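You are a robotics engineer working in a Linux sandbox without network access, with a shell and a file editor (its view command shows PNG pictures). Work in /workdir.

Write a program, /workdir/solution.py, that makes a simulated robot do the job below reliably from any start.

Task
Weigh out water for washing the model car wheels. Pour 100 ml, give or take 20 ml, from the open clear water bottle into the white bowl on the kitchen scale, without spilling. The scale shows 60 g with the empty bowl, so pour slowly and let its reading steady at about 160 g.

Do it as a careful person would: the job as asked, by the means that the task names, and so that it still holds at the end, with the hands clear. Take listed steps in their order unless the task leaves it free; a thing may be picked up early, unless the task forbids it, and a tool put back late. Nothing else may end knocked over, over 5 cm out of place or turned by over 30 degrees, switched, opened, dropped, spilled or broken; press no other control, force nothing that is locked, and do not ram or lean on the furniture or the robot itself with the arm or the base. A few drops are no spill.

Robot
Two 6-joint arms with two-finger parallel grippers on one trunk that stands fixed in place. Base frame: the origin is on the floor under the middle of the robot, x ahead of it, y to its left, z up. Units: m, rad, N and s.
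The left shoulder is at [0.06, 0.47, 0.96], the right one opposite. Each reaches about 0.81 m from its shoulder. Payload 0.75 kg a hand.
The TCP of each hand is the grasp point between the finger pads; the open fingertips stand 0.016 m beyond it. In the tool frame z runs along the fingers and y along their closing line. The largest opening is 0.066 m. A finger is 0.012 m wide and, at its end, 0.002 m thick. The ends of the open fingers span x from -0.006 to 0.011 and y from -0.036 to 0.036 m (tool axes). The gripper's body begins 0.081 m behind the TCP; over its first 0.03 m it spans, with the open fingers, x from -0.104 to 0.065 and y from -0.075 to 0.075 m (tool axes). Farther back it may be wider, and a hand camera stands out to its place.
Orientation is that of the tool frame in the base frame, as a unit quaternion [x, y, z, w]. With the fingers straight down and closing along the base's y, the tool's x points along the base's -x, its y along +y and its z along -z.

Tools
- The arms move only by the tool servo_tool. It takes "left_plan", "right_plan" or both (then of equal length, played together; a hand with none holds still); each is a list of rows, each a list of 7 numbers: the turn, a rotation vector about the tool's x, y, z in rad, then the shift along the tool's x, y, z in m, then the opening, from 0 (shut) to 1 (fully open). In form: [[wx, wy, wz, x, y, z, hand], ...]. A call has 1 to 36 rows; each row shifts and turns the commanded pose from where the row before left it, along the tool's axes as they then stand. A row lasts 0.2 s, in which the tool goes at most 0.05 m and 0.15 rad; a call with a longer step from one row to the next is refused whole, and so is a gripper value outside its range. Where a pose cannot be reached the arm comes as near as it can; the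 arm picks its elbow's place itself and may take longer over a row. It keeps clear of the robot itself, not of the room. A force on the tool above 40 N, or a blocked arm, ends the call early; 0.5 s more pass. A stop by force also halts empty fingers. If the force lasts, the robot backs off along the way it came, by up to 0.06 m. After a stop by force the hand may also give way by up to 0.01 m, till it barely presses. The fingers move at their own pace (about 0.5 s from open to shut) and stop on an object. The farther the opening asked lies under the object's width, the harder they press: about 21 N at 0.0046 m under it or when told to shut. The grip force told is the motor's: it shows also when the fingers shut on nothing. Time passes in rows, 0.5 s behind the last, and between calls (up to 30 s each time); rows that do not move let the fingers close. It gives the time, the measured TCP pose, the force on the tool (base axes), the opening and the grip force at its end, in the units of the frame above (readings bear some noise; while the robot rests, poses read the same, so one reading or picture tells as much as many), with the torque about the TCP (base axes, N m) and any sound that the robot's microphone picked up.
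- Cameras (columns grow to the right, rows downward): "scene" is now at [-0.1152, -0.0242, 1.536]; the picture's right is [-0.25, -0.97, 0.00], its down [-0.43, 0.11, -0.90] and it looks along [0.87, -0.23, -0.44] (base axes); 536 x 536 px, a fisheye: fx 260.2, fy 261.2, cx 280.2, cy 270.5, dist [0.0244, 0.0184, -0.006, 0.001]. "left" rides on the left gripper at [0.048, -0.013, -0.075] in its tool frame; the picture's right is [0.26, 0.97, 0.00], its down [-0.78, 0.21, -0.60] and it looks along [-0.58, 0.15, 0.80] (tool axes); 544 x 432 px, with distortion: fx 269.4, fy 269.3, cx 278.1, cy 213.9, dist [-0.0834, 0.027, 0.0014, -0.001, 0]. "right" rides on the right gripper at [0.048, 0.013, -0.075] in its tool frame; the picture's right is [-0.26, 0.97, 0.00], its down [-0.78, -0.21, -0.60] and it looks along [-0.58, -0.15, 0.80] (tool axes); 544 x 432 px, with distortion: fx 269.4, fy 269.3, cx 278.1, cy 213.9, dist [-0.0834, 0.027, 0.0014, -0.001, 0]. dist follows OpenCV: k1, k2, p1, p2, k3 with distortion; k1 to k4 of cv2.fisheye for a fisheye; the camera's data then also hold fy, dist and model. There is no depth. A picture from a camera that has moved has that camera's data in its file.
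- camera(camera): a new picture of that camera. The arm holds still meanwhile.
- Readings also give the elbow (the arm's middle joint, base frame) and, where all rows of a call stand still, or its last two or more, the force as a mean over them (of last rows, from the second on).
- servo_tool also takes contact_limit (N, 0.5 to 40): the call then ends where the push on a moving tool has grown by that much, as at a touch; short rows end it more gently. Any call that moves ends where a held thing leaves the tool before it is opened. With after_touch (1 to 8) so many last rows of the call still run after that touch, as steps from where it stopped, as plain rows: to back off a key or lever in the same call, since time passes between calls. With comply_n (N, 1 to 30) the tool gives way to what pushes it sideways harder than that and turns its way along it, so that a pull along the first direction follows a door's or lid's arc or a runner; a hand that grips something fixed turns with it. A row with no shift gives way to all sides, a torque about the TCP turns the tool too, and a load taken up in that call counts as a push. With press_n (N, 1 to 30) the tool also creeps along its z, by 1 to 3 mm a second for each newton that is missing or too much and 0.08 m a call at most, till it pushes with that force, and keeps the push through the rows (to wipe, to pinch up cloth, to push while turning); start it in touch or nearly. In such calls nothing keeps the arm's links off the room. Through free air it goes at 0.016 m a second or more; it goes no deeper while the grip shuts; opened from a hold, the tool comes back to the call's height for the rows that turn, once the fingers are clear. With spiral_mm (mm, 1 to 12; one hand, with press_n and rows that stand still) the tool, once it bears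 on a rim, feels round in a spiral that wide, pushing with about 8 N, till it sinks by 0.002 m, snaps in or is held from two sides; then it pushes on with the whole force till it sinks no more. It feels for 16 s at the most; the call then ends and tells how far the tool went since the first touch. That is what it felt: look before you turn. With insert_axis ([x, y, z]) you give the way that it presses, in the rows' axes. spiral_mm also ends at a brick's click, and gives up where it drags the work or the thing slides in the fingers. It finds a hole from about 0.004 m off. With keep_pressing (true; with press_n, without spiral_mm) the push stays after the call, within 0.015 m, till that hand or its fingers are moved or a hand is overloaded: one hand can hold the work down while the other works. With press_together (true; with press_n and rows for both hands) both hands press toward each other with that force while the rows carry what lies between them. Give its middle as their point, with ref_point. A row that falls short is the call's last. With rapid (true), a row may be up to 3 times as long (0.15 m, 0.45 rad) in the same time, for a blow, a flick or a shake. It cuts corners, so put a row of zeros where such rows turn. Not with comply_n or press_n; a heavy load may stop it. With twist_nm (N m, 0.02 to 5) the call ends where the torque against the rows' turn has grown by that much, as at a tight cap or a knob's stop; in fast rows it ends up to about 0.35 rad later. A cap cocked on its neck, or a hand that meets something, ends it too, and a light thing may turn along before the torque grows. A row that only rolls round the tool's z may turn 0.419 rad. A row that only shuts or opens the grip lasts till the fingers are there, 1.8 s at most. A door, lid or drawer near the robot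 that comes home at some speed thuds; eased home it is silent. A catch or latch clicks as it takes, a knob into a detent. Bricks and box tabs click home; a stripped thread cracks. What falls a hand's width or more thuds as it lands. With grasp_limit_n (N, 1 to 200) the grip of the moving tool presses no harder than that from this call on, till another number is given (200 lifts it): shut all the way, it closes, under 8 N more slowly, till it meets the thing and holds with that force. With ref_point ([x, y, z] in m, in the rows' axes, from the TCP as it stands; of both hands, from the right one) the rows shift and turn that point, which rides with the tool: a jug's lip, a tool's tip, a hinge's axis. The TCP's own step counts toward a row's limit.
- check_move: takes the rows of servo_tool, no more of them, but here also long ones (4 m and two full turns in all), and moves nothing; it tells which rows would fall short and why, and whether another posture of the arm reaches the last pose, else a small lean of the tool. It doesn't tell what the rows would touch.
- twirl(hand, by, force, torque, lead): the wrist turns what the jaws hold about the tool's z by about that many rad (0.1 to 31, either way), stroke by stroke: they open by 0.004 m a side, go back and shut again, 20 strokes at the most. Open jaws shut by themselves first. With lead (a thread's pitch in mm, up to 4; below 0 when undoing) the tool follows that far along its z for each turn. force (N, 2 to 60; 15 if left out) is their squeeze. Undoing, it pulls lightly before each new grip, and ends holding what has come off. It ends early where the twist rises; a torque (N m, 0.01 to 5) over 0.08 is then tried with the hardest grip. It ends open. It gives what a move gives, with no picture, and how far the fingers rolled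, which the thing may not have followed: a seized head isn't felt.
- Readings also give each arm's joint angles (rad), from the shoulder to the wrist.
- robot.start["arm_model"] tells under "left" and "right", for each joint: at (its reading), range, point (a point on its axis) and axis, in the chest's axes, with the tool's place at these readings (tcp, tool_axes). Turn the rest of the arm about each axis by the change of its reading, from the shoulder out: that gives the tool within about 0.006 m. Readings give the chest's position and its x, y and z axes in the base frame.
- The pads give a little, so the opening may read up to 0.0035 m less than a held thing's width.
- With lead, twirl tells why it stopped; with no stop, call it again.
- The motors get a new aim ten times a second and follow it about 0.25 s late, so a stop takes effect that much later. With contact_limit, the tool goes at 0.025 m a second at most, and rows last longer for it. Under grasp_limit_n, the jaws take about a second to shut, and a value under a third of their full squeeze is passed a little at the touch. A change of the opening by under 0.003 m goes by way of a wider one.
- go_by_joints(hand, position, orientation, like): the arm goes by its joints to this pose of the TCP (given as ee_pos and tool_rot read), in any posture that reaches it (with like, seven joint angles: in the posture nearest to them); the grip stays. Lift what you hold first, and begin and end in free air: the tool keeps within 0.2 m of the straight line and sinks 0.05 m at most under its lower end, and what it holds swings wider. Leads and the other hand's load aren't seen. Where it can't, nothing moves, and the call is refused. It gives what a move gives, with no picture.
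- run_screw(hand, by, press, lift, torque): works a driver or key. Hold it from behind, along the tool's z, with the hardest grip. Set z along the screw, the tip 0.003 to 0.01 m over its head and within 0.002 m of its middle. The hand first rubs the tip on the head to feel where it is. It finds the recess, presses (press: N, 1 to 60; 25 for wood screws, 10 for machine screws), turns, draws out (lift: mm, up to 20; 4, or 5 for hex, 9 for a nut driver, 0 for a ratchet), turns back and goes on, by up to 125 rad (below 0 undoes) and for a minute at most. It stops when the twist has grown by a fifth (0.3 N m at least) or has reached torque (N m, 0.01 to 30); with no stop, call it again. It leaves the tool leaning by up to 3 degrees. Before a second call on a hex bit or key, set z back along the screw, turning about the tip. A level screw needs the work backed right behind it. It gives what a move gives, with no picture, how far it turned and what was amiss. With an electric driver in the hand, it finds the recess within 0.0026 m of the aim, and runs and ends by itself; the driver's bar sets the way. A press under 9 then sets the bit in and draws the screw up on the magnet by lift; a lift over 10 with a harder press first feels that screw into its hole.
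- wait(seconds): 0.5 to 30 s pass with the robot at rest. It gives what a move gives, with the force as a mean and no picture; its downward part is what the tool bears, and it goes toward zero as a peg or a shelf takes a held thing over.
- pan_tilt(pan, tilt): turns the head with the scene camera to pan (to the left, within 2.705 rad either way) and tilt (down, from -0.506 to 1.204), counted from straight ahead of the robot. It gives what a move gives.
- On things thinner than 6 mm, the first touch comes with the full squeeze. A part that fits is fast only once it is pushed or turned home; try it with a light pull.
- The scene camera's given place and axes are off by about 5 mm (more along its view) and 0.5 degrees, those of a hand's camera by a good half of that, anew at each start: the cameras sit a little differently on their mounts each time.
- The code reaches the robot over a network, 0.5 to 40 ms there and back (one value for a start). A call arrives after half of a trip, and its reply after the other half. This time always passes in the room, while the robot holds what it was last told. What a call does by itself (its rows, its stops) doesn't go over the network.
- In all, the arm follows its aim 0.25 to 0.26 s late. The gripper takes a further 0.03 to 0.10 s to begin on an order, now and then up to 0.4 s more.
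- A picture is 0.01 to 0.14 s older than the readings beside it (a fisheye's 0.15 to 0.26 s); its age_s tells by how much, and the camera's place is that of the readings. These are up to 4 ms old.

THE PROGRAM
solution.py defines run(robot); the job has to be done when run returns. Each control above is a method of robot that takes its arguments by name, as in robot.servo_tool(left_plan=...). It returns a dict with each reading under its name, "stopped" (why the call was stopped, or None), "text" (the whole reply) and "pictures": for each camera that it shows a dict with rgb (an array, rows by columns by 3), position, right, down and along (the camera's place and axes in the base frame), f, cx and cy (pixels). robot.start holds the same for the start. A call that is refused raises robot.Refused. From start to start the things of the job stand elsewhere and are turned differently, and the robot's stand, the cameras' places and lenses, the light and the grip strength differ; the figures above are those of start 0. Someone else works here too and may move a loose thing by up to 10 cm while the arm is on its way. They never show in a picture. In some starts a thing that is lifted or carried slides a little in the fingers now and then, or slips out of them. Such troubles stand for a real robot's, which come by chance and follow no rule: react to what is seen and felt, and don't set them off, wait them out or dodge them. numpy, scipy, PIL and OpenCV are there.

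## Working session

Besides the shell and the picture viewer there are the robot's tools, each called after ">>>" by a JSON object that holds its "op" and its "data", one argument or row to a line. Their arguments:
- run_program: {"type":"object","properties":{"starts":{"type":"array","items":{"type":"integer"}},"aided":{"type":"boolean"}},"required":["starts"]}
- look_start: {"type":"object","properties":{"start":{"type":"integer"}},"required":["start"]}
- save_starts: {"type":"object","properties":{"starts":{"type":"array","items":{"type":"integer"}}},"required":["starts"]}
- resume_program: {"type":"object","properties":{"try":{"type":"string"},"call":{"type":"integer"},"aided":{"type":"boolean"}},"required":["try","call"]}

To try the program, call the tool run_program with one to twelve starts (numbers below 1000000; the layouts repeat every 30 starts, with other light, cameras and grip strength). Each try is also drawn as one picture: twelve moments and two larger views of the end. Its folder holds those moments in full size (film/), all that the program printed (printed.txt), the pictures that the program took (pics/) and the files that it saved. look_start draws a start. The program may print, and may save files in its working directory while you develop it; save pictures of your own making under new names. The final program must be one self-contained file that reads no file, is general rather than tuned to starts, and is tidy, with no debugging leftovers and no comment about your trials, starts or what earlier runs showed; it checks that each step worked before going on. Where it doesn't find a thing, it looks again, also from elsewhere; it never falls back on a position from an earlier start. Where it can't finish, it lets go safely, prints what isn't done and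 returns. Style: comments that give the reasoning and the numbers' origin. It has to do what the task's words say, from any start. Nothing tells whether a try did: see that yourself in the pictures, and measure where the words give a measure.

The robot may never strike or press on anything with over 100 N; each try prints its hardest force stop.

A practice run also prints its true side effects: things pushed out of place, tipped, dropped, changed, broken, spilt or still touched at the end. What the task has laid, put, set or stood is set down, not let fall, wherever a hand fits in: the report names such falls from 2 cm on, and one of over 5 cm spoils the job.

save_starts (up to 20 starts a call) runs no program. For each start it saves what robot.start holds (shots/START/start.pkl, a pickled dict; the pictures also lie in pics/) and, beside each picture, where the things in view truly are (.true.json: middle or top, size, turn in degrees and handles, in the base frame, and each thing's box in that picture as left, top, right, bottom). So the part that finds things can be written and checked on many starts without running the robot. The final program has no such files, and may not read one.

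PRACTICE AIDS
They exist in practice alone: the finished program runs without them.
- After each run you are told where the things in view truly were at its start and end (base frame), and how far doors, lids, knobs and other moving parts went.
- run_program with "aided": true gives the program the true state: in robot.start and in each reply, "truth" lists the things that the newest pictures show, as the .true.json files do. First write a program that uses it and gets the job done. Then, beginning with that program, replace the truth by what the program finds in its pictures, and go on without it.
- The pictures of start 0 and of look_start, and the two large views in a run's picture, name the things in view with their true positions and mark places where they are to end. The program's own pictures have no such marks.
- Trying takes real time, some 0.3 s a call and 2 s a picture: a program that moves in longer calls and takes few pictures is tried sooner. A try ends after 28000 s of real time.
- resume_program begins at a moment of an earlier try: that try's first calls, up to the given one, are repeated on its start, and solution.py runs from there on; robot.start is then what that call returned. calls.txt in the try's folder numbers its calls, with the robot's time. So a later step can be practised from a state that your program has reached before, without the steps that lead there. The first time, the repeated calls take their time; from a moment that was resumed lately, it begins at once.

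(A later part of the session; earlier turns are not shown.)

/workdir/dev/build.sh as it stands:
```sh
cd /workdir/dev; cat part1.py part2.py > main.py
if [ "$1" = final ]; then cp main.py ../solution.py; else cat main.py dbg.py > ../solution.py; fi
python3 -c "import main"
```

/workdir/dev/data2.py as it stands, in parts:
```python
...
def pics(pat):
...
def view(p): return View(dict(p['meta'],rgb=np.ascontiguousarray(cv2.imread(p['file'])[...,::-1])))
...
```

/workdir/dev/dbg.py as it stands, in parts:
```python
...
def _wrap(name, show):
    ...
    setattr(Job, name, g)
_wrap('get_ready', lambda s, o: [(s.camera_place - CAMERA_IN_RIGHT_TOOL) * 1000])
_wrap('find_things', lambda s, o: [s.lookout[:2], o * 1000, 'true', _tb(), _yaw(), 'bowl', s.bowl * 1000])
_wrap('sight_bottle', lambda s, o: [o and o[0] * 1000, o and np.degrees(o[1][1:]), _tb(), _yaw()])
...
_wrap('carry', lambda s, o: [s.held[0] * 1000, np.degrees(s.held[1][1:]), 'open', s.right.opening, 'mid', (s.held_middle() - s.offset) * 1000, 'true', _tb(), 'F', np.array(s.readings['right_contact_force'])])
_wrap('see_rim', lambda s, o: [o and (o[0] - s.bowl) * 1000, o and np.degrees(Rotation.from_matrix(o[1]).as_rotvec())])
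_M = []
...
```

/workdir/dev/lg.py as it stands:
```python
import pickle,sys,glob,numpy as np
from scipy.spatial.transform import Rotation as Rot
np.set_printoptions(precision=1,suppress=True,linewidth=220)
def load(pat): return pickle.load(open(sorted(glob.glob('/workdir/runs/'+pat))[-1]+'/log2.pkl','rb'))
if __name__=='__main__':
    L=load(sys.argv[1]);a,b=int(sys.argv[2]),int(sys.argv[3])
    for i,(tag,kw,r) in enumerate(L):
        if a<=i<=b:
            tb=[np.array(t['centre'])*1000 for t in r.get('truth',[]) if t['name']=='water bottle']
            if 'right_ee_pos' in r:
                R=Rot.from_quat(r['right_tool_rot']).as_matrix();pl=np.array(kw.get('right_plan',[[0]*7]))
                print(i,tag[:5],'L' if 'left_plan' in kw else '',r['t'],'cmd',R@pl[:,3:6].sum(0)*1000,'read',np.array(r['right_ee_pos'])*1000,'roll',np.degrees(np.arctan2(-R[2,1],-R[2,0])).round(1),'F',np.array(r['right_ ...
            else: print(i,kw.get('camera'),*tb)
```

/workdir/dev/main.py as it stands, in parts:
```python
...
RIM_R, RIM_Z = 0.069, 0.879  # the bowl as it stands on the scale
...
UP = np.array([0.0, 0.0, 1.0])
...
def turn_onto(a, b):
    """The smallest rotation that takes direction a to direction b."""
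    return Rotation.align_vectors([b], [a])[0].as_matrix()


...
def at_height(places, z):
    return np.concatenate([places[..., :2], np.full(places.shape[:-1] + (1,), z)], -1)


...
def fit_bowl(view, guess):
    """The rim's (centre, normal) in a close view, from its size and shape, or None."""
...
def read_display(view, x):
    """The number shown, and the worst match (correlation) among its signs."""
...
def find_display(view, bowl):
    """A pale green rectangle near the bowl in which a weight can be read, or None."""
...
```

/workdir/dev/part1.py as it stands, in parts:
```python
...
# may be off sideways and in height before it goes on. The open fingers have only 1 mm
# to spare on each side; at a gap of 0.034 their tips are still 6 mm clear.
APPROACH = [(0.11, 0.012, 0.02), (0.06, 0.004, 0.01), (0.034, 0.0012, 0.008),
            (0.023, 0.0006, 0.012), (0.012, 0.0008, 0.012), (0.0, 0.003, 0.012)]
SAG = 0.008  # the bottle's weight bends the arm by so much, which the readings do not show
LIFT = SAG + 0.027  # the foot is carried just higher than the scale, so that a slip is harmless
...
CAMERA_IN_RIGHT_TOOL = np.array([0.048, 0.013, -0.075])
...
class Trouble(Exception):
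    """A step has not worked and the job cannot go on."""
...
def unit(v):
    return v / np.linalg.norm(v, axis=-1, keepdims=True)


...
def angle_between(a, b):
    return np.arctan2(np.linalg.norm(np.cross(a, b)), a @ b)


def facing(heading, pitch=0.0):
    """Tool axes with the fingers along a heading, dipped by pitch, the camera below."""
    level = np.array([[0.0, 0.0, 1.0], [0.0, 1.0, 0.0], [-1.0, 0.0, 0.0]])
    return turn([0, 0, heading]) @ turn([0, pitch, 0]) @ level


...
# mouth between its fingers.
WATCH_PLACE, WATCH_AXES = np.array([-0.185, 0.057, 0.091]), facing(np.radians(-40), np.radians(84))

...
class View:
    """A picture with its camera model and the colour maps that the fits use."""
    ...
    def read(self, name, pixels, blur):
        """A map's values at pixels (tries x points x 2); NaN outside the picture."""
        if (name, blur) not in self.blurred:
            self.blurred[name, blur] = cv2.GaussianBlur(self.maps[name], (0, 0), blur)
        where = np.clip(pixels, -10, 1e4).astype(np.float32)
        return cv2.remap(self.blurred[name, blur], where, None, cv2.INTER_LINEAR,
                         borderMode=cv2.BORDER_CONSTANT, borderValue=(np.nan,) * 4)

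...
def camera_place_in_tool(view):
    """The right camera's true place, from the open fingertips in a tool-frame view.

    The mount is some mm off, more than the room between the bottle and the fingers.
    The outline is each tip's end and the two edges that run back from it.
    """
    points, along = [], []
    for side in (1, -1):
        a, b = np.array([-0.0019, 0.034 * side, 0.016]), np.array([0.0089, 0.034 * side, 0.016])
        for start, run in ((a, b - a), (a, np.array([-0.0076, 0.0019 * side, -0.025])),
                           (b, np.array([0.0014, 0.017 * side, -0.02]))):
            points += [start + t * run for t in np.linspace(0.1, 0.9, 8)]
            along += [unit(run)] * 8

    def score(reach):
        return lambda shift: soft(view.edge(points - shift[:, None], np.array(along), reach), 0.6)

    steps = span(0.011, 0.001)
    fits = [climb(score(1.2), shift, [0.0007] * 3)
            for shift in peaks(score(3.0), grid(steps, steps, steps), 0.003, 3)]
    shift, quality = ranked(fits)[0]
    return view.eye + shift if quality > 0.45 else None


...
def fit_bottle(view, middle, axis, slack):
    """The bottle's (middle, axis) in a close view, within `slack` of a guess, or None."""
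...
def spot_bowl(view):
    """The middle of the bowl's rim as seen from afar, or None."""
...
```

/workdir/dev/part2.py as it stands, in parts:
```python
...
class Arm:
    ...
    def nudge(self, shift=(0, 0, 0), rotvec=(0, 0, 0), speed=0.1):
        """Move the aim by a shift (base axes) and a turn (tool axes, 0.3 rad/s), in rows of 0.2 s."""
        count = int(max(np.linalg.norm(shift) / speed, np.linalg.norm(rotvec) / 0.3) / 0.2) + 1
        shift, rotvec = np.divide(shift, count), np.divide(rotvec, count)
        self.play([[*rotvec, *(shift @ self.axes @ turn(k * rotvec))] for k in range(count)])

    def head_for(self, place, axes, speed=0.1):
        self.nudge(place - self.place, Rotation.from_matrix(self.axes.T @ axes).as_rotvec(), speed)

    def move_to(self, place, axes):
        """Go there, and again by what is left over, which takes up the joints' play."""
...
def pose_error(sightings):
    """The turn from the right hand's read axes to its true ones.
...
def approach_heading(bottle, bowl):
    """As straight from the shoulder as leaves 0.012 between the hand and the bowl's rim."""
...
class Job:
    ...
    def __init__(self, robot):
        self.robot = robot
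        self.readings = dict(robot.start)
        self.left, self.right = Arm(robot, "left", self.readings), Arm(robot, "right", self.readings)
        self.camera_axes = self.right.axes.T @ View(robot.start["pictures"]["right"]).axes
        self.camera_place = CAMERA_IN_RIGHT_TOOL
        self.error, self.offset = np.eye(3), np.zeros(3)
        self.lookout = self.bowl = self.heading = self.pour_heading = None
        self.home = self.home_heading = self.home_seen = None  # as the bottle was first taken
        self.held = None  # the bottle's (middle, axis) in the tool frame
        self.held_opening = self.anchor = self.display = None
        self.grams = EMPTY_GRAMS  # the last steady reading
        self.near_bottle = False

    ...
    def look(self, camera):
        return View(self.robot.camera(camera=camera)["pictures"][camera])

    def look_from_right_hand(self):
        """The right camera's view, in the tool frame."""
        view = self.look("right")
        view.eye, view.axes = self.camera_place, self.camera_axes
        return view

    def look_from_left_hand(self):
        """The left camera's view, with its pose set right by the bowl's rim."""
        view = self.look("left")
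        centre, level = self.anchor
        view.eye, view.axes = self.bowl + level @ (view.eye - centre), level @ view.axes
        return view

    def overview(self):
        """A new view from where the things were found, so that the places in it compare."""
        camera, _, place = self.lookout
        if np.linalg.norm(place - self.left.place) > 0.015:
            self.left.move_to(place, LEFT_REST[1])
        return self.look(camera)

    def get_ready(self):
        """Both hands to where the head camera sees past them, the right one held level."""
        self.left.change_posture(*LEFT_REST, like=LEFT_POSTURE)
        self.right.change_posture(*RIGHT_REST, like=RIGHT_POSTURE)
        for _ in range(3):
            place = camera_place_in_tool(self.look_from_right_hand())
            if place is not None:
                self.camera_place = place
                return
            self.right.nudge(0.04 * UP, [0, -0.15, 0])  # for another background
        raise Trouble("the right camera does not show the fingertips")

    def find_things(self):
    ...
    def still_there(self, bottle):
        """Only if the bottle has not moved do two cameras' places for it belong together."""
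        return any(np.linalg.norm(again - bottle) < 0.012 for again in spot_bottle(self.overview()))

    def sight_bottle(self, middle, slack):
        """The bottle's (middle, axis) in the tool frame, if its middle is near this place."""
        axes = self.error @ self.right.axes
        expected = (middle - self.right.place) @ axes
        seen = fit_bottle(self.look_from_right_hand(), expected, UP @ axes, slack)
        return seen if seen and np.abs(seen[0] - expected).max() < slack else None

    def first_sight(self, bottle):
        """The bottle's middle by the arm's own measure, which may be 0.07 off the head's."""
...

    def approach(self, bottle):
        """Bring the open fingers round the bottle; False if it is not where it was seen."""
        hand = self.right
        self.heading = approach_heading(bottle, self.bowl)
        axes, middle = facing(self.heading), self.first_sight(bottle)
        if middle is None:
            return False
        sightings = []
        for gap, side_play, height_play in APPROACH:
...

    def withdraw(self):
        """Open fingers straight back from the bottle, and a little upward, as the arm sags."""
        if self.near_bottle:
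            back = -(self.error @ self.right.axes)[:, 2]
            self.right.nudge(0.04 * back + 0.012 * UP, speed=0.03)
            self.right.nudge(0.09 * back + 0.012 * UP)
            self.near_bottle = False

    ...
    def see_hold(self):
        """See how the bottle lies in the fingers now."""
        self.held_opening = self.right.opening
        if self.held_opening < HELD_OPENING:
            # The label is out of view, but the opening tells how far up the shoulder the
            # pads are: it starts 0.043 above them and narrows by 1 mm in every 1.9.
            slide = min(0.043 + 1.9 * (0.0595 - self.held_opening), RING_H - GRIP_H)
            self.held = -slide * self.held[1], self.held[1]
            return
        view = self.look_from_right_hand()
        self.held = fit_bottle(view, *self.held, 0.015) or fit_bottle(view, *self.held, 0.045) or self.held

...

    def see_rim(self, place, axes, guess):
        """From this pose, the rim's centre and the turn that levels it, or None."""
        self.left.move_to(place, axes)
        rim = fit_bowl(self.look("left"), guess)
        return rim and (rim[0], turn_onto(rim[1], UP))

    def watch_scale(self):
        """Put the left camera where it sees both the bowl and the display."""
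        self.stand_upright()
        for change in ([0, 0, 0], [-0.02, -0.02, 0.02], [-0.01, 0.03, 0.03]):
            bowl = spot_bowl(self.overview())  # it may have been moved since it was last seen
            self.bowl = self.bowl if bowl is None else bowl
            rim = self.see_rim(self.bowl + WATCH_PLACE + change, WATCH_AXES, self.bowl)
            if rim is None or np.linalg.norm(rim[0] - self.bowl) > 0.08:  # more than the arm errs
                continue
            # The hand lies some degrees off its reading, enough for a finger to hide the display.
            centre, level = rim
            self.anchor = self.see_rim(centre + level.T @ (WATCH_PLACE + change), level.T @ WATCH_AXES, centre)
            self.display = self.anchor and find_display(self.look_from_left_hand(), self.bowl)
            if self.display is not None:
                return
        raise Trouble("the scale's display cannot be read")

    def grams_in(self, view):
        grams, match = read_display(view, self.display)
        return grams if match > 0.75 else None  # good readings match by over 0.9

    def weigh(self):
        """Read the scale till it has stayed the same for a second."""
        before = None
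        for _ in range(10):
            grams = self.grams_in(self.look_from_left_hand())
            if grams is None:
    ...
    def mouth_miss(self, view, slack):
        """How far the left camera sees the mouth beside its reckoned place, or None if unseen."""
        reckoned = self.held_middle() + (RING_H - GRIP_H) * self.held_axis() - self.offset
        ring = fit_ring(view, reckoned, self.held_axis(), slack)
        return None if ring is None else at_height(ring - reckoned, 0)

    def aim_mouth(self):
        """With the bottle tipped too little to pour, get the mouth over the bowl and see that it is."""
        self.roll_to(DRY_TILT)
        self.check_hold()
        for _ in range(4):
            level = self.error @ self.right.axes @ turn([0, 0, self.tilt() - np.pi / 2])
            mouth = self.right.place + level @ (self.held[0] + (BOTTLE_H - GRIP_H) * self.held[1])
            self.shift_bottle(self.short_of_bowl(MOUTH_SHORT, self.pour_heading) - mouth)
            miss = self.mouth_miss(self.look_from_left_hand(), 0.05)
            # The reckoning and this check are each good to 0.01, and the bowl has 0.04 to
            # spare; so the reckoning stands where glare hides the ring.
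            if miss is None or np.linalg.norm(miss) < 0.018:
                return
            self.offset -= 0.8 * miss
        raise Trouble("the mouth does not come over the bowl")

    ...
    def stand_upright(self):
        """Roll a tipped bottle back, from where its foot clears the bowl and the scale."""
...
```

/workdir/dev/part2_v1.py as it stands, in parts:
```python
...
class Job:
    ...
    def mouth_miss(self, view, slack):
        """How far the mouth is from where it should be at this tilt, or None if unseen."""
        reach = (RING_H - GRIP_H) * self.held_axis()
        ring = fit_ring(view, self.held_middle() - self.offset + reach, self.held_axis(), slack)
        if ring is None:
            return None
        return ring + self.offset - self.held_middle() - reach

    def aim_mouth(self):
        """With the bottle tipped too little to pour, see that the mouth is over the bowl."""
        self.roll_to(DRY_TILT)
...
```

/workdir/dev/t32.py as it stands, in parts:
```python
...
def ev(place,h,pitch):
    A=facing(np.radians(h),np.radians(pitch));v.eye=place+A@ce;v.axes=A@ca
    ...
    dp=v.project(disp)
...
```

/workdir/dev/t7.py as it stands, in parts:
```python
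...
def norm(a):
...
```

```bash
cd /workdir/dev; sed -i '$d' t32.py; cat >> t32.py <<'E'
for pl,h,pi in [([-.185,.04,.12],-30,90),([-.185,.04,.12],-29,90),([-.19,.04,.125],-28,90),([-.19,.04,.13],-28,91),([-.195,.04,.13],-27,91),([-.2,.04,.135],-27,91)]: print(pl,h,pi,ev(np.array(pl),h,pi))
E
python3 t32.py
cat > t34.py <<'E'
from data2 import *
import sys
for s in sys.argv[1:]:
    P=[p for p in pics(s) if p['cam']=='left' and p['r']['right_opening']<0.062];L=load(s)
    last=max(i for i,(t,kw,r) in enumerate(L) if 'left_plan' in kw and r['right_opening']<0.062)
    P=[p for p in P if p['i']>last]
    W=at_height(np.array(P[0]['T']['wash bowl']['centre']),RIM_Z);c,n=fit_bowl(view(P[0]),W);F=turn_onto(n,UP)
    def V(p): v=view(p);v.eye=W+F@(v.eye-c);v.axes=F@v.axes;return v
    x=find_display(V(P[1]),W);R=[read_display(V(p),x) for p in P[1:]]
    print(s,(x[:2]-W[:2])*1000,np.degrees(x[2]).round(),x[3:]*100,'match',np.sort([r[1] for r in R])[[0,1,2,len(R)//2]]*100,[(p['i'],r[0]) for p,r in zip(P[1:],R) if r[1]<0.82])
E
export OMP_NUM_THREADS=1; (python3 t34.py '011*231' '011*232' '012*251' & python3 t34.py  '012*249' '012*254' '012*252' '012*241' ; wait)
```

```text
rim gap, display gap, ring margin, display px, elevation
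[-0.185, 0.04, 0.12] -30 90 [24.5 30.4 54.  42.2 21.9 39.2]
[-0.185, 0.04, 0.12] -29 90 [27.5 28.3 54.2 42.3 21.9 39.2]
[-0.19, 0.04, 0.125] -28 90 [30.9 29.  58.  41.6 21.5 39.3]
[-0.19, 0.04, 0.13] -28 91 [32.  29.8 59.  41.6 21.2 40.3]
[-0.195, 0.04, 0.13] -27 91 [35.3 29.8 57.1 41.2 21.  39.7]
[-0.2, 0.04, 0.135] -27 91 [35.6 32.4 60.2 40.4 20.5 39.8]
011*231 [-80.9 -71.9] -49.0 [-2.7  2.4  1.7] match [92.1 92.3 92.4 93.6] []
011*232 [-76.4 -74.8] -44.0 [-7.2 -2.1 -3.4] match [88.5 89.3 89.5 93.8] []
012*251 [-71.9 -77.7] -42.0 [-6.9 -2.2  1. ] match [90.2 90.4 90.6 92.3] []
012*249 [-92.8 -79. ] -42.0 [10.4 21.9 -9.4] match [69.4 73.6 74.5 92.3] [(36, 60), (37, 60), (39, 60), (52, 60), (53, 60), (56, 60), (58, 60), (61, 60), (64, 60), (145, 60)]
012*254 [-79.8 -71.9] -47.0 [-6.7  1.5  0.4] match [92.4 92.5 93.3 94.5] []
012*252 [-81.1 -70.6] -47.0 [-7.5 -0.5  2. ] match [92.6 92.8 92.8 94.1] []
012*241 [-80.8 -71.1] -47.0 [-7.3 -0.2  5. ] match [85.5 85.7 85.8 89.8] []
```

```bash
cd /workdir/dev; python3 - <<'E'
import pickle
print([pickle.load(open(f'/workdir/shots/{i}/start.pkl','rb'))['right_opening'] for i in range(30)])
s=open('part1.py').read()
def rep(a,b):
    global s
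    assert s.count(a)==1,a
    s=s.replace(a,b)
rep("np.array([-0.185, 0.057, 0.091]), facing(np.radians(-40), np.radians(84))","np.array([-0.19, 0.04, 0.125]), facing(np.radians(-28), np.radians(90))")
rep('''# to spare on each side; at a gap of 0.034 their tips are still 6 mm clear.
APPROACH = [(0.11, 0.012, 0.02), (0.06, 0.004, 0.01), (0.034, 0.0012, 0.008),
            (0.023, 0.0006, 0.012), (0.012, 0.0008, 0.012), (0.0, 0.003, 0.012)]
''','''# to spare on each side; at a gap of 0.038 their tips are still 10 mm clear, at 0.025 only 2.
APPROACH = [(0.11, 0.012, 0.02), (0.06, 0.004, 0.01), (0.038, 0.0015, 0.008),
            (0.025, 0.0006, 0.012), (0.012, 0.0008, 0.012), (0.0, 0.003, 0.012)]
''')
rep('''    """The right camera's true place, from the open fingertips in a tool-frame view.
''','''    """The right camera's true place, from the open fingertips in a tool-frame view, or None.
''')
open('part1.py','w').write(s)

s=open('part2.py').read()
rep('''        self.camera_axes = self.right.axes.T @ View(robot.start["pictures"]["right"]).axes
        self.camera_place = CAMERA_IN_RIGHT_TOOL
''','''        view = View(robot.start["pictures"]["right"])
        self.camera_axes, self.camera_places = self.right.axes.T @ view.axes, []
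        self.in_tool_frame(view, calibrate=True)
''')
rep('''    def look_from_right_hand(self):
        """The right camera's view, in the tool frame."""
        view = self.look("right")
        view.eye, view.axes = self.camera_place, self.camera_axes
        return view
''','''    def in_tool_frame(self, view, calibrate=False):
        """A view of the right camera, told in the tool frame.

        A glint on a finger can spoil one picture's measure of the camera's place, so the
        median of several counts.
        """
        view.eye, view.axes = CAMERA_IN_RIGHT_TOOL, self.camera_axes
        place = camera_place_in_tool(view) if calibrate else None
        if place is not None:
            self.camera_places.append(place)
        view.eye = np.median(self.camera_places or [view.eye], axis=0)
        return view

    def calibrated(self):
        """Whether three pictures agree on the camera's place; sound ones do to 0.5 mm."""
        places = self.camera_places
        return len(places) > 2 and np.sum(np.abs(places - np.median(places, axis=0)).max(1) < 0.001) > 2
''')
rep('''        for _ in range(3):
            place = camera_place_in_tool(self.look_from_right_hand())
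            if place is not None:
                self.camera_place = place
                return
            self.right.nudge(0.04 * UP, [0, -0.15, 0])  # for another background
        raise Trouble("the right camera does not show the fingertips")
''','')
rep('''        seen = fit_bottle(self.look_from_right_hand(), expected, UP @ axes, slack)
''','''        view = self.in_tool_frame(self.look("right"), calibrate=expected[2] > 0.05)
        seen = fit_bottle(view, expected, UP @ axes, slack)
''')
rep('''        view = self.look_from_right_hand()
        self.held =''','''        view = self.in_tool_frame(self.look("right"))
        self.held =''')
a=s.index('    def approach(self');b=s.index('    def withdraw(self')
s=s[:a]+'''    def close_in(self, middle, gap):
        """Move the hand till the bottle's middle should lie `gap` ahead of it."""
        hand, axes = self.right, facing(self.heading)
        if gap > 0.05:
            hand.head_for(middle - gap * axes[:, 2], self.error.T @ axes)
        else:
            # This near, turns and needless changes of height would only shake the aim.
            shift = middle - gap * (self.error @ hand.axes)[:, 2] - hand.place
            shift[2] *= abs(shift[2]) > 0.004
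            hand.nudge(shift, speed=0.025)

    def approach(self, bottle):
        """Bring the open fingers round the bottle; False if it does not stay where it was seen."""
        hand = self.right
        self.heading = approach_heading(bottle, self.bowl)
        middle = untouched = self.first_sight(bottle)
        if middle is None:
            return False
        sightings = []
        for gap, side_play, height_play in APPROACH:
            for tries in range(8):
                self.close_in(middle, gap)
                # The arm's error changes with its posture, most of all as the hand comes level.
                seen = self.sight_bottle(middle, 0.015 if sightings else 0.04)
                if seen is None or not (sightings or self.still_there(bottle)):
                    return False
                if gap > 0.03:
                    sightings.append((hand.place, hand.axes, *seen))
                    self.error = pose_error(sightings)
                    untouched = hand.place + self.error @ hand.axes @ seen[0]
                middle, axis = hand.place + self.error @ hand.axes @ seen[0], self.error @ hand.axes @ seen[1]
                # A finger that drags the bottle tips it, and from 6 degrees on it would jam.
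                if np.linalg.norm((middle - untouched)[:2]) > 0.007 or angle_between(axis, UP) > np.radians(3):
                    return False
                low, aside, ahead = seen[0]
                lined_up = abs(aside) < side_play * (1 + tries / 4) and abs(low) < height_play
                if lined_up and (gap > 0.1 or self.calibrated()) and (gap > 0 or ahead < 0.003):
                    break
            else:
                return False
        return True

'''+s[b:]
a=s.index('    def see_rim(self');b=s.index('    def grams_in(self')
s=s[:a]+'''    def watch_scale(self):
        """Put the left camera where it sees both the bowl and the display."""
        self.stand_upright()
        hand = self.left
        for change in ([0, 0, 0], [-0.02, -0.02, 0.02], [-0.01, 0.03, 0.03]):
            bowl = spot_bowl(self.overview())  # it may have been moved since it was last seen
            self.bowl = self.bowl if bowl is None else bowl
            hand.move_to(self.bowl + WATCH_PLACE + change, WATCH_AXES)
            view = self.look("left")
            rim = fit_bowl(view, self.bowl)
            if rim is None or np.linalg.norm(rim[0] - self.bowl) > 0.08:  # more than the arm errs
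                continue
            # The hand lies some degrees off its reading, enough for a finger to hide the
            # display or a part of the rim. So turn it about the camera, and look again.
            swing = turn_onto(unit(self.bowl - view.eye), unit(rim[0] - view.eye))
            hand.move_to(view.eye + swing @ (hand.place - view.eye), swing @ hand.axes)
            rim = fit_bowl(self.look("left"), rim[0])
            if rim is None:
                continue
            self.anchor = rim[0], turn_onto(rim[1], UP)
            self.display = find_display(self.look_from_left_hand(), self.bowl)
            if self.display is not None:
                return
        raise Trouble("the scale's display cannot be read")

'''+s[b:]
rep('''        return None if ring is None else at_height(ring - reckoned, 0)
''','''        if ring is None:
            return None
        # Depth comes from the ring's size alone and may be 0.015 off, so it counts half.
        miss, ray = ring - reckoned, unit(reckoned - view.eye)
        return at_height(miss - 0.5 * (miss @ ray) * ray, 0)
''')
rep("            self.offset -= 0.8 * miss\n","            self.offset -= miss\n")
open('part2.py','w').write(s)
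s=open('dbg.py').read()
rep("_wrap('get_ready', lambda s, o: [(s.camera_place - CAMERA_IN_RIGHT_TOOL) * 1000])\n","_wrap('approach', lambda s, o: [o, 'camera y', (np.array(s.camera_places) - CAMERA_IN_RIGHT_TOOL)[:, 1] * 1000])\n")
a=s.index("_wrap('see_rim'");b=s.index("_M = []")
s=s[:a]+"_wrap('watch_scale', lambda s, o: [s.bowl * 1000, (s.anchor[0] - s.bowl) * 1000, np.degrees(Rotation.from_matrix(s.anchor[1]).as_rotvec()), (s.display[:2] - s.bowl[:2]) * 1000, s.display[3:] * 100])\n"+s[b:]
open('dbg.py','w').write(s)
E
sh build.sh
```

```text
[0.0663, 0.0658, 0.0661, 0.0661, 0.0664, 0.0659, 0.066, 0.0658, 0.066, 0.0661, 0.066, 0.0663, 0.0657, 0.0658, 0.066, 0.0659, 0.0662, 0.0661, 0.0658, 0.0663, 0.0661, 0.0657, 0.0659, 0.0661, 0.066, 0.0659, 0.0658, 0.066, 0.0661, 0.0657]
```

>>> {"op": "run_program", "data": {
  "starts": [269,249,240,242,243,244,245,246],
  "aided": true
}}

```text
start 269: the program ran to its end; ended at 128 s after 187 calls; force stops 0; side effects: none; picture: runs/013_start269/film.png
truly, at the start (base frame, m): water bottle middle [0.648, -0.101, 0.906], turned -19.0 degrees; wash bowl middle [0.584, 0.047, 0.849], turned -135.0 degrees; kitchen scale tare button middle [0.549, -0.066, 0.819], slid to -0.0 (shut 0.0, open 0.002); kitchen scale middle [0.571, 0.034, 0.809], turned -45.0 degrees
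truly, at the end (base frame, m): water bottle middle [0.647, -0.099, 0.906], turned -20.0 degrees; wash bowl middle [0.584, 0.047, 0.849], turned -135.0 degrees; kitchen scale tare button middle [0.549, -0.066, 0.819], slid to -0.0 (shut 0.0, open 0.002); soldering iron cord middle [0.735, -0.21, 0.808]; kitchen scale middle [0.571, 0.034, 0.809], turned -45.0 degrees; soldering station heat dial middle [0.791, -0.114, 0.887], turned to 0.0 degrees (shut 0.0, open 270.0)
truly, parts that move: kitchen scale tare button slides from 0 (shut) to 2 (open) mm: -0 at the start, -0 to -0 on the way, -0 at the end; soldering station heat dial turns from 0 (shut) to 270 (open) degrees: 0 at the start, 0 to 0 on the way, 0 at the end
By the scale, 98 ml are in the bowl, as asked.

start 249: the program ran to its end; ended at 126 s after 175 calls; force stops 0; side effects: none; picture: runs/013_start249/film.png
truly, at the start (base frame, m): water bottle middle [0.667, -0.091, 0.906], turned 43.0 degrees; wash bowl middle [0.584, 0.047, 0.849], turned -135.0 degrees; kitchen scale tare button middle [0.549, -0.066, 0.819], slid to -0.0 (shut 0.0, open 0.002); kitchen scale middle [0.571, 0.034, 0.809], turned -45.0 degrees
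truly, at the end (base frame, m): water bottle middle [0.663, -0.09, 0.906], turned 54.0 degrees; wash bowl middle [0.584, 0.047, 0.849], turned -135.0 degrees; kitchen scale tare button middle [0.549, -0.066, 0.819], slid to -0.0 (shut 0.0, open 0.002); soldering iron cord middle [0.735, -0.21, 0.808]; kitchen scale middle [0.571, 0.034, 0.809], turned -45.0 degrees
truly, parts that move: kitchen scale tare button slides from 0 (shut) to 2 (open) mm: -0 at the start, -0 to -0 on the way, -0 at the end; soldering station heat dial turns from 0 (shut) to 270 (open) degrees: 0 at the start, 0 to 0 on the way, 0 at the end
By the scale, 99 ml are in the bowl, as asked.

start 240: the program ran to its end; ended at 263 s after 301 calls; force stops 0; side effects: none; picture: runs/013_start240/film.png
truly, at the start (base frame, m): water bottle middle [0.638, -0.106, 0.906], turned 52.0 degrees; wash bowl middle [0.619, 0.082, 0.849], turned -135.0 degrees; kitchen scale middle [0.607, 0.069, 0.809], turned -45.0 degrees
truly, at the end (base frame, m): water bottle middle [0.638, -0.108, 0.906], turned 47.0 degrees; wash bowl middle [0.619, 0.082, 0.849], turned -135.0 degrees; kitchen scale tare button middle [0.585, -0.03, 0.819], slid to -0.0 (shut 0.0, open 0.002); kitchen scale middle [0.607, 0.069, 0.809], turned -45.0 degrees
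truly, parts that move: soldering station heat dial turns from 0 (shut) to 270 (open) degrees: 0 at the start, 0 to 0 on the way, 0 at the end; kitchen scale tare button slides from 0 (shut) to 2 (open) mm: -0 at the start, -0 to -0 on the way, -0 at the end
By the scale, 96 ml are in the bowl, as asked.

start 242: the program ran to its end; ended at 120 s after 160 calls; force stops 0; side effects: none; picture: runs/013_start242/film.png
truly, at the start (base frame, m): water bottle middle [0.64, -0.179, 0.906], turned -41.0 degrees; wash bowl middle [0.584, 0.047, 0.849], turned -135.0 degrees; kitchen scale middle [0.571, 0.034, 0.809], turned -45.0 degrees
truly, at the end (base frame, m): water bottle middle [0.64, -0.182, 0.906], turned -40.0 degrees; wash bowl middle [0.584, 0.047, 0.849], turned -135.0 degrees; kitchen scale tare button middle [0.549, -0.066, 0.819], slid to -0.0 (shut 0.0, open 0.002); kitchen scale middle [0.571, 0.034, 0.809], turned -45.0 degrees; soldering station heat dial middle [0.791, -0.115, 0.887], turned to 0.0 degrees (shut 0.0, open 270.0)
truly, parts that move: soldering station heat dial turns from 0 (shut) to 270 (open) degrees: 0 at the start, 0 to 0 on the way, 0 at the end; top sideboard drawer slides from 0 (shut) to 308 (open) mm: 0 at the start, 0 to 0 on the way, 0 at the end; kitchen scale tare button slides from 0 (shut) to 2 (open) mm: -0 at the start, -0 to -0 on the way, -0 at the end
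By the scale, 95 ml are in the bowl, as asked.

start 243: the program ran to its end; ended at 122 s after 170 calls; force stops 0; side effects: none; picture: runs/013_start243/film.png
truly, at the start (base frame, m): water bottle middle [0.664, -0.17, 0.906], turned -53.0 degrees; wash bowl middle [0.619, 0.011, 0.849], turned -135.0 degrees; kitchen scale tare button middle [0.585, -0.101, 0.819], slid to -0.0 (shut 0.0, open 0.002); kitchen scale middle [0.607, -0.001, 0.809], turned -45.0 degrees
truly, at the end (base frame, m): water bottle middle [0.663, -0.171, 0.906], turned -53.0 degrees; wash bowl middle [0.619, 0.011, 0.849], turned -135.0 degrees; kitchen scale tare button middle [0.585, -0.101, 0.819], slid to -0.0 (shut 0.0, open 0.002); kitchen scale middle [0.607, -0.001, 0.809], turned -45.0 degrees; soldering station heat dial middle [0.826, -0.15, 0.887], turned to 0.0 degrees (shut 0.0, open 270.0)
truly, parts that move: kitchen scale tare button slides from 0 (shut) to 2 (open) mm: -0 at the start, -0 to -0 on the way, -0 at the end; soldering station heat dial turns from 0 (shut) to 270 (open) degrees: 0 at the start, 0 to 0 on the way, 0 at the end
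By the scale, 99 ml are in the bowl, as asked.

start 244: the program ran to its end; ended at 118 s after 171 calls; force stops 0; side effects: none; picture: runs/013_start244/film.png
truly, at the start (base frame, m): water bottle middle [0.569, -0.172, 0.906], turned 6.0 degrees; wash bowl middle [0.549, 0.011, 0.849], turned -135.0 degrees; kitchen scale tare button middle [0.514, -0.101, 0.819], slid to -0.0 (shut 0.0, open 0.002); kitchen scale middle [0.536, -0.001, 0.809], turned -45.0 degrees
truly, at the end (base frame, m): water bottle middle [0.567, -0.173, 0.906], turned 6.0 degrees; wash bowl middle [0.549, 0.011, 0.849], turned -135.0 degrees; kitchen scale tare button middle [0.514, -0.101, 0.819], slid to -0.0 (shut 0.0, open 0.002); soldering station heat dial middle [0.755, -0.15, 0.887], turned to 0.0 degrees (shut 0.0, open 270.0); kitchen scale middle [0.536, -0.001, 0.809], turned -45.0 degrees; soldering station middle [0.791, -0.157, 0.84], turned -45.0 degrees; lid middle [0.813, -0.389, 0.806], turned -135.0 degrees
truly, parts that move: kitchen scale tare button slides from 0 (shut) to 2 (open) mm: -0 at the start, -0 to -0 on the way, -0 at the end; soldering station heat dial turns from 0 (shut) to 270 (open) degrees: 0 at the start, 0 to 0 on the way, 0 at the end
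By the scale, 98 ml are in the bowl, as asked.

start 245: the program ran to its end; ended at 131 s after 184 calls; force stops 0; side effects: none; picture: runs/013_start245/film.png
truly, at the start (base frame, m): water bottle middle [0.595, -0.148, 0.906], turned -55.0 degrees; wash bowl middle [0.584, 0.047, 0.849], turned -135.0 degrees; kitchen scale middle [0.571, 0.034, 0.809], turned -45.0 degrees; kitchen scale tare button middle [0.549, -0.066, 0.819], slid to -0.0 (shut 0.0, open 0.002)
truly, at the end (base frame, m): water bottle middle [0.593, -0.146, 0.906], turned -51.0 degrees; wash bowl middle [0.584, 0.047, 0.849], turned -135.0 degrees; kitchen scale tare button middle [0.549, -0.066, 0.819], slid to -0.0 (shut 0.0, open 0.002); kitchen scale middle [0.571, 0.034, 0.809], turned -45.0 degrees
truly, parts that move: kitchen scale tare button slides from 0 (shut) to 2 (open) mm: -0 at the start, -0 to -0 on the way, -0 at the end; soldering station heat dial turns from 0 (shut) to 270 (open) degrees: 0 at the start, 0 to 0 on the way, 0 at the end
By the scale, 97 ml are in the bowl, as asked.

start 246: the program ran to its end; ended at 166 s after 226 calls; force stops 0; side effects: none; picture: runs/013_start246/film.png
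truly, at the start (base frame, m): water bottle middle [0.584, -0.184, 0.906], turned 167.0 degrees; wash bowl middle [0.549, 0.011, 0.849], turned -135.0 degrees; kitchen scale middle [0.536, -0.001, 0.809], turned -45.0 degrees; kitchen scale tare button middle [0.514, -0.101, 0.819], slid to -0.0 (shut 0.0, open 0.002)
truly, at the end (base frame, m): water bottle middle [0.577, -0.185, 0.906], turned 169.0 degrees; wash bowl middle [0.549, 0.011, 0.849], turned -135.0 degrees; kitchen scale tare button middle [0.514, -0.101, 0.819], slid to -0.0 (shut 0.0, open 0.002); soldering station heat dial middle [0.755, -0.15, 0.887], turned to 0.0 degrees (shut 0.0, open 270.0); kitchen scale middle [0.536, -0.001, 0.809], turned -45.0 degrees; soldering station middle [0.791, -0.157, 0.84], turned -45.0 degrees; lid middle [0.813, -0.389, 0.806], turned -135.0 degrees
truly, parts that move: kitchen scale tare button slides from 0 (shut) to 2 (open) mm: -0 at the start, -0 to -0 on the way, -0 at the end; soldering station heat dial turns from 0 (shut) to 270 (open) degrees: 0 at the start, 0 to 0 on the way, 0 at the end
By the scale, 101 ml are in the bowl, as asked.
```

```bash
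cd /workdir; cat runs/013_start240/debug.txt | grep -v sight_b | cut -c1-220; for s in 269 249 242 243 244 245 246; do echo == $s; grep -E 'approach|take_b|watch|mouth|hold|let_go|STOP|SOUND|MOVED|Slip|still' runs/013_start$s/debug.txt | cut -c1-200;  grep pour_a runs/013_start$s/debug.txt | rev | cut -c1-200 | rev; done
```

```text
  6 t=  7.0 find_things ('scene', 0.0) [ 643.1 -105.   900. ] true [ 638. -106.  906.] 52.0 bowl [624.4  83.5 879. ]
 25 t= 26.2 approach True camera y [3.2 3.2 3.2 3.2]
 27 t= 28.0 take_bottle True heading 32.0 err [ 0.6 -0.1 -0.1] offset [-5.6  2.  -0.9] held [ 0.6 -0.7  0.9] true [ 638. -106.  907.] 52.0
 34 t= 33.2 watch_scale [625.   86.9 879. ] [ -3.2 -13.4   0.5] [3.  1.3 0. ] [-78.2 -72.2] [-4.1  0.1 -2.7]
 37 t= 35.5 weigh 60
    41 hold  [ 0.6 -0.7  0.9] -> [23.1 -0.8  4.7] [ 0.8 -1.1] open 0.0585 tilt 0.0 true [ 640. -105.  907.]
 41 t= 39.0 carry Slipped()
 45 t= 45.1 let_go [ 639. -106.  906.] 47.0
 51 t= 52.7 find_things ('scene', 0.0) [ 643.4 -103.4  900. ] true [ 639. -106.  906.] 47.0 bowl [624.5  85.8 879. ]
 72 t= 72.5 approach True camera y [3.2 3.2 3.2 3.2 3.2 3.2 3.2]
 74 t= 74.5 take_bottle True heading 32.0 err [ 0.5 -0.1 -0.7] offset [-5.4  1.4 -0.7] held [ 0.8 -0.1  0.3] true [ 639. -105.  907.] 47.0
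 81 t= 80.0 watch_scale [625.1  87.1 879. ] [ -3.4 -13.8   1.2] [3.  0.9 0. ] [-78.2 -71.7] [-4.6 -0.4 -2.9]
 84 t= 82.3 weigh 60
    88 hold  [ 0.9 -0.   0.2] -> [26.   0.1  5.8] [-0.3 -0.7] open 0.0583 tilt 0.0 true [ 643. -103.  907.]
 88 t= 86.0 carry Slipped()
 92 t= 92.1 let_go [ 642. -102.  906.] 47.0
 99 t=100.3 find_things ('scene', 0.0) [646.1 -98.8 900. ] true [ 642. -102.  906.] 47.0 bowl [624.5  86.4 879. ]
115 t=117.2 approach True camera y [3.2 3.2 3.2 3.2 3.2 3.2 3.2 3.2 3.2 3.2]
117 t=119.2 take_bottle True heading 32.0 err [ 0.5 -0.1 -0.2] offset [-5.   0.2 -0.6] held [-0.6  0.  -0.1] true [ 642. -101.  907.] 47.0
124 t=124.8 watch_scale [629.1  86.8 879. ] [ -7.2 -13.9   0.3] [2.7 1.4 0. ] [-78.  -72.7] [-3.6  0.7 -0.8]
127 t=127.2 weigh 60
    131 hold  [-0.5  0.  -0.1] -> [22.7 -0.7  3. ] [ 0.7 -1.5] open 0.0587 tilt 0.0 true [ 643. -101.  907.]
131 t=130.8 carry Slipped()
135 t=136.9 let_go [ 643. -101.  906.] 47.0
142 t=145.2 find_things ('scene', 0.0) [646.3 -98.5 900. ] true [ 643. -101.  906.] 47.0 bowl [624.7  86.  879. ]
160 t=163.6 approach True camera y [3.2 3.2 3.2 3.2 3.2 3.2 3.2 3.2 3.2 3.2 3.2 3.2 3.2]
162 t=165.6 take_bottle True heading 32.0 err [ 0.6 -0.1 -0.4] offset [-4.3  0.6 -0.8] held [-0.3  0.   0.3] true [ 643. -101.  907.] 47.0
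169 t=170.8 watch_scale [625.1  86.9 879. ] [ -4.  -14.5   1.3] [2.9 0.9 0. ] [-77.5 -70.9] [-4.2  0.4  0.7]
172 t=173.1 weigh 60
180 t=179.0 carry [-0.2  0.   0.2] [ 0.3 -1.1] open 0.0584 mid [646.2 -99.8 933.2] true [ 643. -102.  940.] F [  0.2  -0.1 -10.9]
    188 hold  [ 3.8 -0.1 -0.1] -> [ 8.6  0.  -0.4] [-0.2 -2.6] open 0.0584 tilt 0.0 true [674. -41. 935.]
190 t=187.0 carry [ 8.6 -0.  -0.4] [-0.1 -2.6] open 0.0584 mid [678.9 -36.9 933.1] true [676. -40. 939.] F [-20.6 -16.4   2.9]
194 t=193.8 carry [ 8.6  0.1 -0.4] [-0.1 -2.6] open 0.0587 mid [682.9 -35.4 932.9] true [677. -34. 935.] F [-21.5 -16.3   3.3]
195 t=193.8 mouth_miss 68.0 [-1.9  1.6] true miss [2.9 0.8 0.6]
196 t=193.8 mouth_miss 68.0 [-1.7  1.5] true miss [2.9 1.8 0.6]
270 t=229.6 pour_a_while 0.2:60 0.2:60 -0.3:60 -0.3:60 -0.2:60 -0.2:60 0.0:60 0.0:60 67.7:60 70.7:60 73.6:60 76.6:60 77.5:60 77.7:60 78.4:60 79.1:60 80.1:60 80.8:60 81.6:60 82.3:60 83.1:60 83.3:60 84.4:60 85.2:60 85.9:61
273 t=231.5 weigh 156
277 t=234.2 carry [ 8.6  0.1 -0.4] [-0.1 -2.6] open 0.0584 mid [680.4 -44.6 942.8] true [675. -43. 945.] F [ 20.9  16.5 -11.5]
287 t=245.5 carry [ 8.6 -0.  -0.4] [-0.2 -2.6] open 0.0584 mid [ 642.5 -103.8  934.2] true [ 639. -106.  941.] F [ 17.8  11.6 -10.5]
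291 t=248.9 carry [ 8.6  0.1 -0.4] [-0.1 -2.6] open 0.0584 mid [ 641.6 -106.4  899.8] true [ 638. -108.  907.] F [-13.9  -9.3   5.5]
295 t=255.6 let_go [ 638. -108.  906.] 47.0
301 t=263.3 find_things ('scene', 0.0) [ 640.2 -107.4  900. ] true [ 638. -108.  906.] 47.0 bowl [628.9  88.  879. ]
== 269
 31 t= 29.3 approach True camera y [-0.6 -0.5 -0.5 -0.5 -0.6]
 33 t= 31.1 take_bottle True heading 32.0 err [ 5.4  2.3 -4.8] offset [-3.2 25.4 -2.8] held [-1.9  0.7  0.1] true [ 648. -100.  907.] -18.0
 40 t= 36.2 watch_scale [577.2  36.5 879. ] [ 7.3  5.2 11.3] [-0.7  3.4  0. ] [-72.3 -73.6] [-3.4 -1.3 -0.7]
 68 t= 59.4 mouth_miss 67.0 [-5.1 -2.1] true miss [-1.2 -4.8 -1. ]
 69 t= 59.4 mouth_miss 67.0 [-5.7 -1.8] true miss [-1.2 -4.8 -1. ]
182 t=121.2 let_go [647. -99. 906.] -20.0
== 249
 25 t= 26.2 approach True camera y [0.3 0.3 0.3 0.3]
 27 t= 28.0 take_bottle True heading 32.0 err [-0.2  0.8 -0.9] offset [-1.  12.3  3.1] held [-0.3  0.3  0.7] true [667. -91. 907.] 44.0
 34 t= 33.1 watch_scale [580.2  40.4 879. ] [-6.7  6.7 -5. ] [ 1.6 -1.8  0. ] [-68.5 -76.8] [-2.9 -0.6 -1.4]
 52 t= 49.3 mouth_miss 67.0 [2.  4.2] true miss [ 2.7 -1.2  0.2]
 53 t= 49.3 mouth_miss 67.0 [2.2 4.1] true miss [ 2.7 -1.2  0.2]
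170 t=118.4 let_go [663. -90. 906.] 54.0
== 242
 25 t= 25.1 approach True camera y [0.4 0.3 0.3 0.3 0.3]
 27 t= 27.0 take_bottle True heading 27.0 err [-0.9 -0.2  1.7] offset [  4.8 -18.2   0.2] held [-1.6 -0.9  0.1] true [ 640. -179.  906.] -41.0
 34 t= 32.1 watch_scale [585.5  58.6 879. ] [  6.4 -21.5   1.1] [3.8 2.1 0. ] [-75.4 -75.7] [-5.6 -1.3 -0.3]
 60 t= 54.5 mouth_miss 67.0 [-3.3  3.6] true miss [2.3 2.  2.1]
 61 t= 54.5 mouth_miss 67.0 [-3.   3.4] true miss [2.3 2.  2.1]
154 t=112.3 let_go [ 640. -182.  906.] -40.0
== 243
 27 t= 26.7 approach True camera y [3.1 3.1 3.1 3.1]
 29 t= 28.6 take_bottle True heading 26.0 err [-0.6  1.5  0.5] offset [-2.5  6.3  4.2] held [-2.3  0.4  1. ] true [ 664. -170.  906.] -53.0
 37 t= 34.7 watch_scale [615.8   1.2 879. ] [11.4  2.3 -1. ] [2.8 1.7 0. ] [-77.3 -73.3] [-4.8 -3.3 -1.3]
 57 t= 53.4 mouth_miss 67.0 [-8.  -4.3] true miss [-1.6 -2.1  0.3]
 58 t= 53.4 mouth_miss 67.0 [-8.2 -4.1] true miss [-1.6 -2.1  0.3]
165 t=114.6 let_go [ 663. -171.  906.] -53.0
== 244
 25 t= 25.5 approach True camera y [0.2 0.2 0.2 0.2]
 27 t= 27.3 take_bottle True heading 30.0 err [-1.3  3.3  0.3] offset [-16.9   2.1   9.7] held [-2.2  0.   0.8] true [ 569. -172.  907.] 6.0
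 33 t= 31.6 watch_scale [557.   13.5 879. ] [-2.6  3.4 12.3] [-0.2  1.8  0. ] [-77.2 -72.5] [-4.6 -2.5  0.5]
 53 t= 49.6 mouth_miss 67.0 [-4.6  4.7] true miss [0.3 7.6 1. ]
 54 t= 49.6 mouth_miss 67.0 [-4.7  4.8] true miss [0.3 7.6 1. ]
165 t=110.6 let_go [ 567. -173.  906.] 6.0
== 245
 25 t= 25.3 approach True camera y [0.9 0.9 0.9 0.9]
 27 t= 27.1 take_bottle True heading 30.0 err [ 1.6  0.3 -3.2] offset [-16.   24.5  -1.6] held [-2.9  0.8  0.2] true [ 595. -147.  907.] -55.0
 33 t= 31.4 watch_scale [589.9  46.4 879. ] [11.4  9.   3.6] [-4.   4.4  0. ] [-76.5 -73.7] [-4.6 -0.1  2.8]
 63 t= 56.9 mouth_miss 68.0 [-5.6  4.9] true miss [-0.9  6.6  0.2]
 64 t= 56.9 mouth_miss 68.0 [-4.9  4.4] true miss [-0.9  6.6  0.2]
179 t=123.7 let_go [ 593. -146.  906.] -51.0
== 246
 29 t= 27.2 approach True camera y [2.  1.9 1.9 1.9]
 31 t= 29.0 take_bottle True heading 27.0 err [-0.1  0.4  1. ] offset [-16.9   3.4   1.9] held [-1.9 -0.4  1.4] true [ 584. -183.  907.] 167.0
 38 t= 34.3 watch_scale [566.9   9.8 879. ] [-20.5   2.4  -1.5] [ 3.4 -1.3  0. ] [-74.6 -75.5] [-4.5 -1.1 -3.6]
    45 hold  [-1.9 -0.5  1.4] -> [21.5  0.   3.2] [-0.  -0.7] open 0.0586 tilt 0.0 true [ 585. -181.  912.]
 45 t= 39.7 carry Slipped()
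 49 t= 45.6 let_go [ 582. -187.  906.] 155.0
 77 t= 71.8 approach True camera y [2.  1.9 1.9 1.9 1.9 1.9 1.9]
 79 t= 73.6 take_bottle True heading 27.0 err [-0.1  0.2  1.1] offset [-14.8   1.6   1.6] held [-1.3  0.7  0.6] true [ 582. -187.  906.] 155.0
 86 t= 79.2 watch_scale [566.9   9.5 879. ] [-20.7   3.1  -0.9] [ 3.4 -1.8  0. ] [-74.5 -75. ] [-4.8 -1.4 -0.5]
106 t= 97.3 mouth_miss 67.0 [-1.3  4.9] true miss [3.  5.5 1.7]
107 t= 97.3 mouth_miss 67.0 [-1.4  5. ] true miss [3.  5.5 1.7]
220 t=159.2 let_go [ 577. -185.  906.] 169.0bash: rev: command not found
bash: rev: command not found
bash: rev: command not found
bash: rev: command not found
bash: rev: command not found
bash: rev: command not found
bash: rev: command not found
bash: rev: command not found
bash: rev: command not found
bash: rev: command not found
bash: rev: command not found
bash: rev: command not found
bash: rev: command not found
bash: rev: command not found
```

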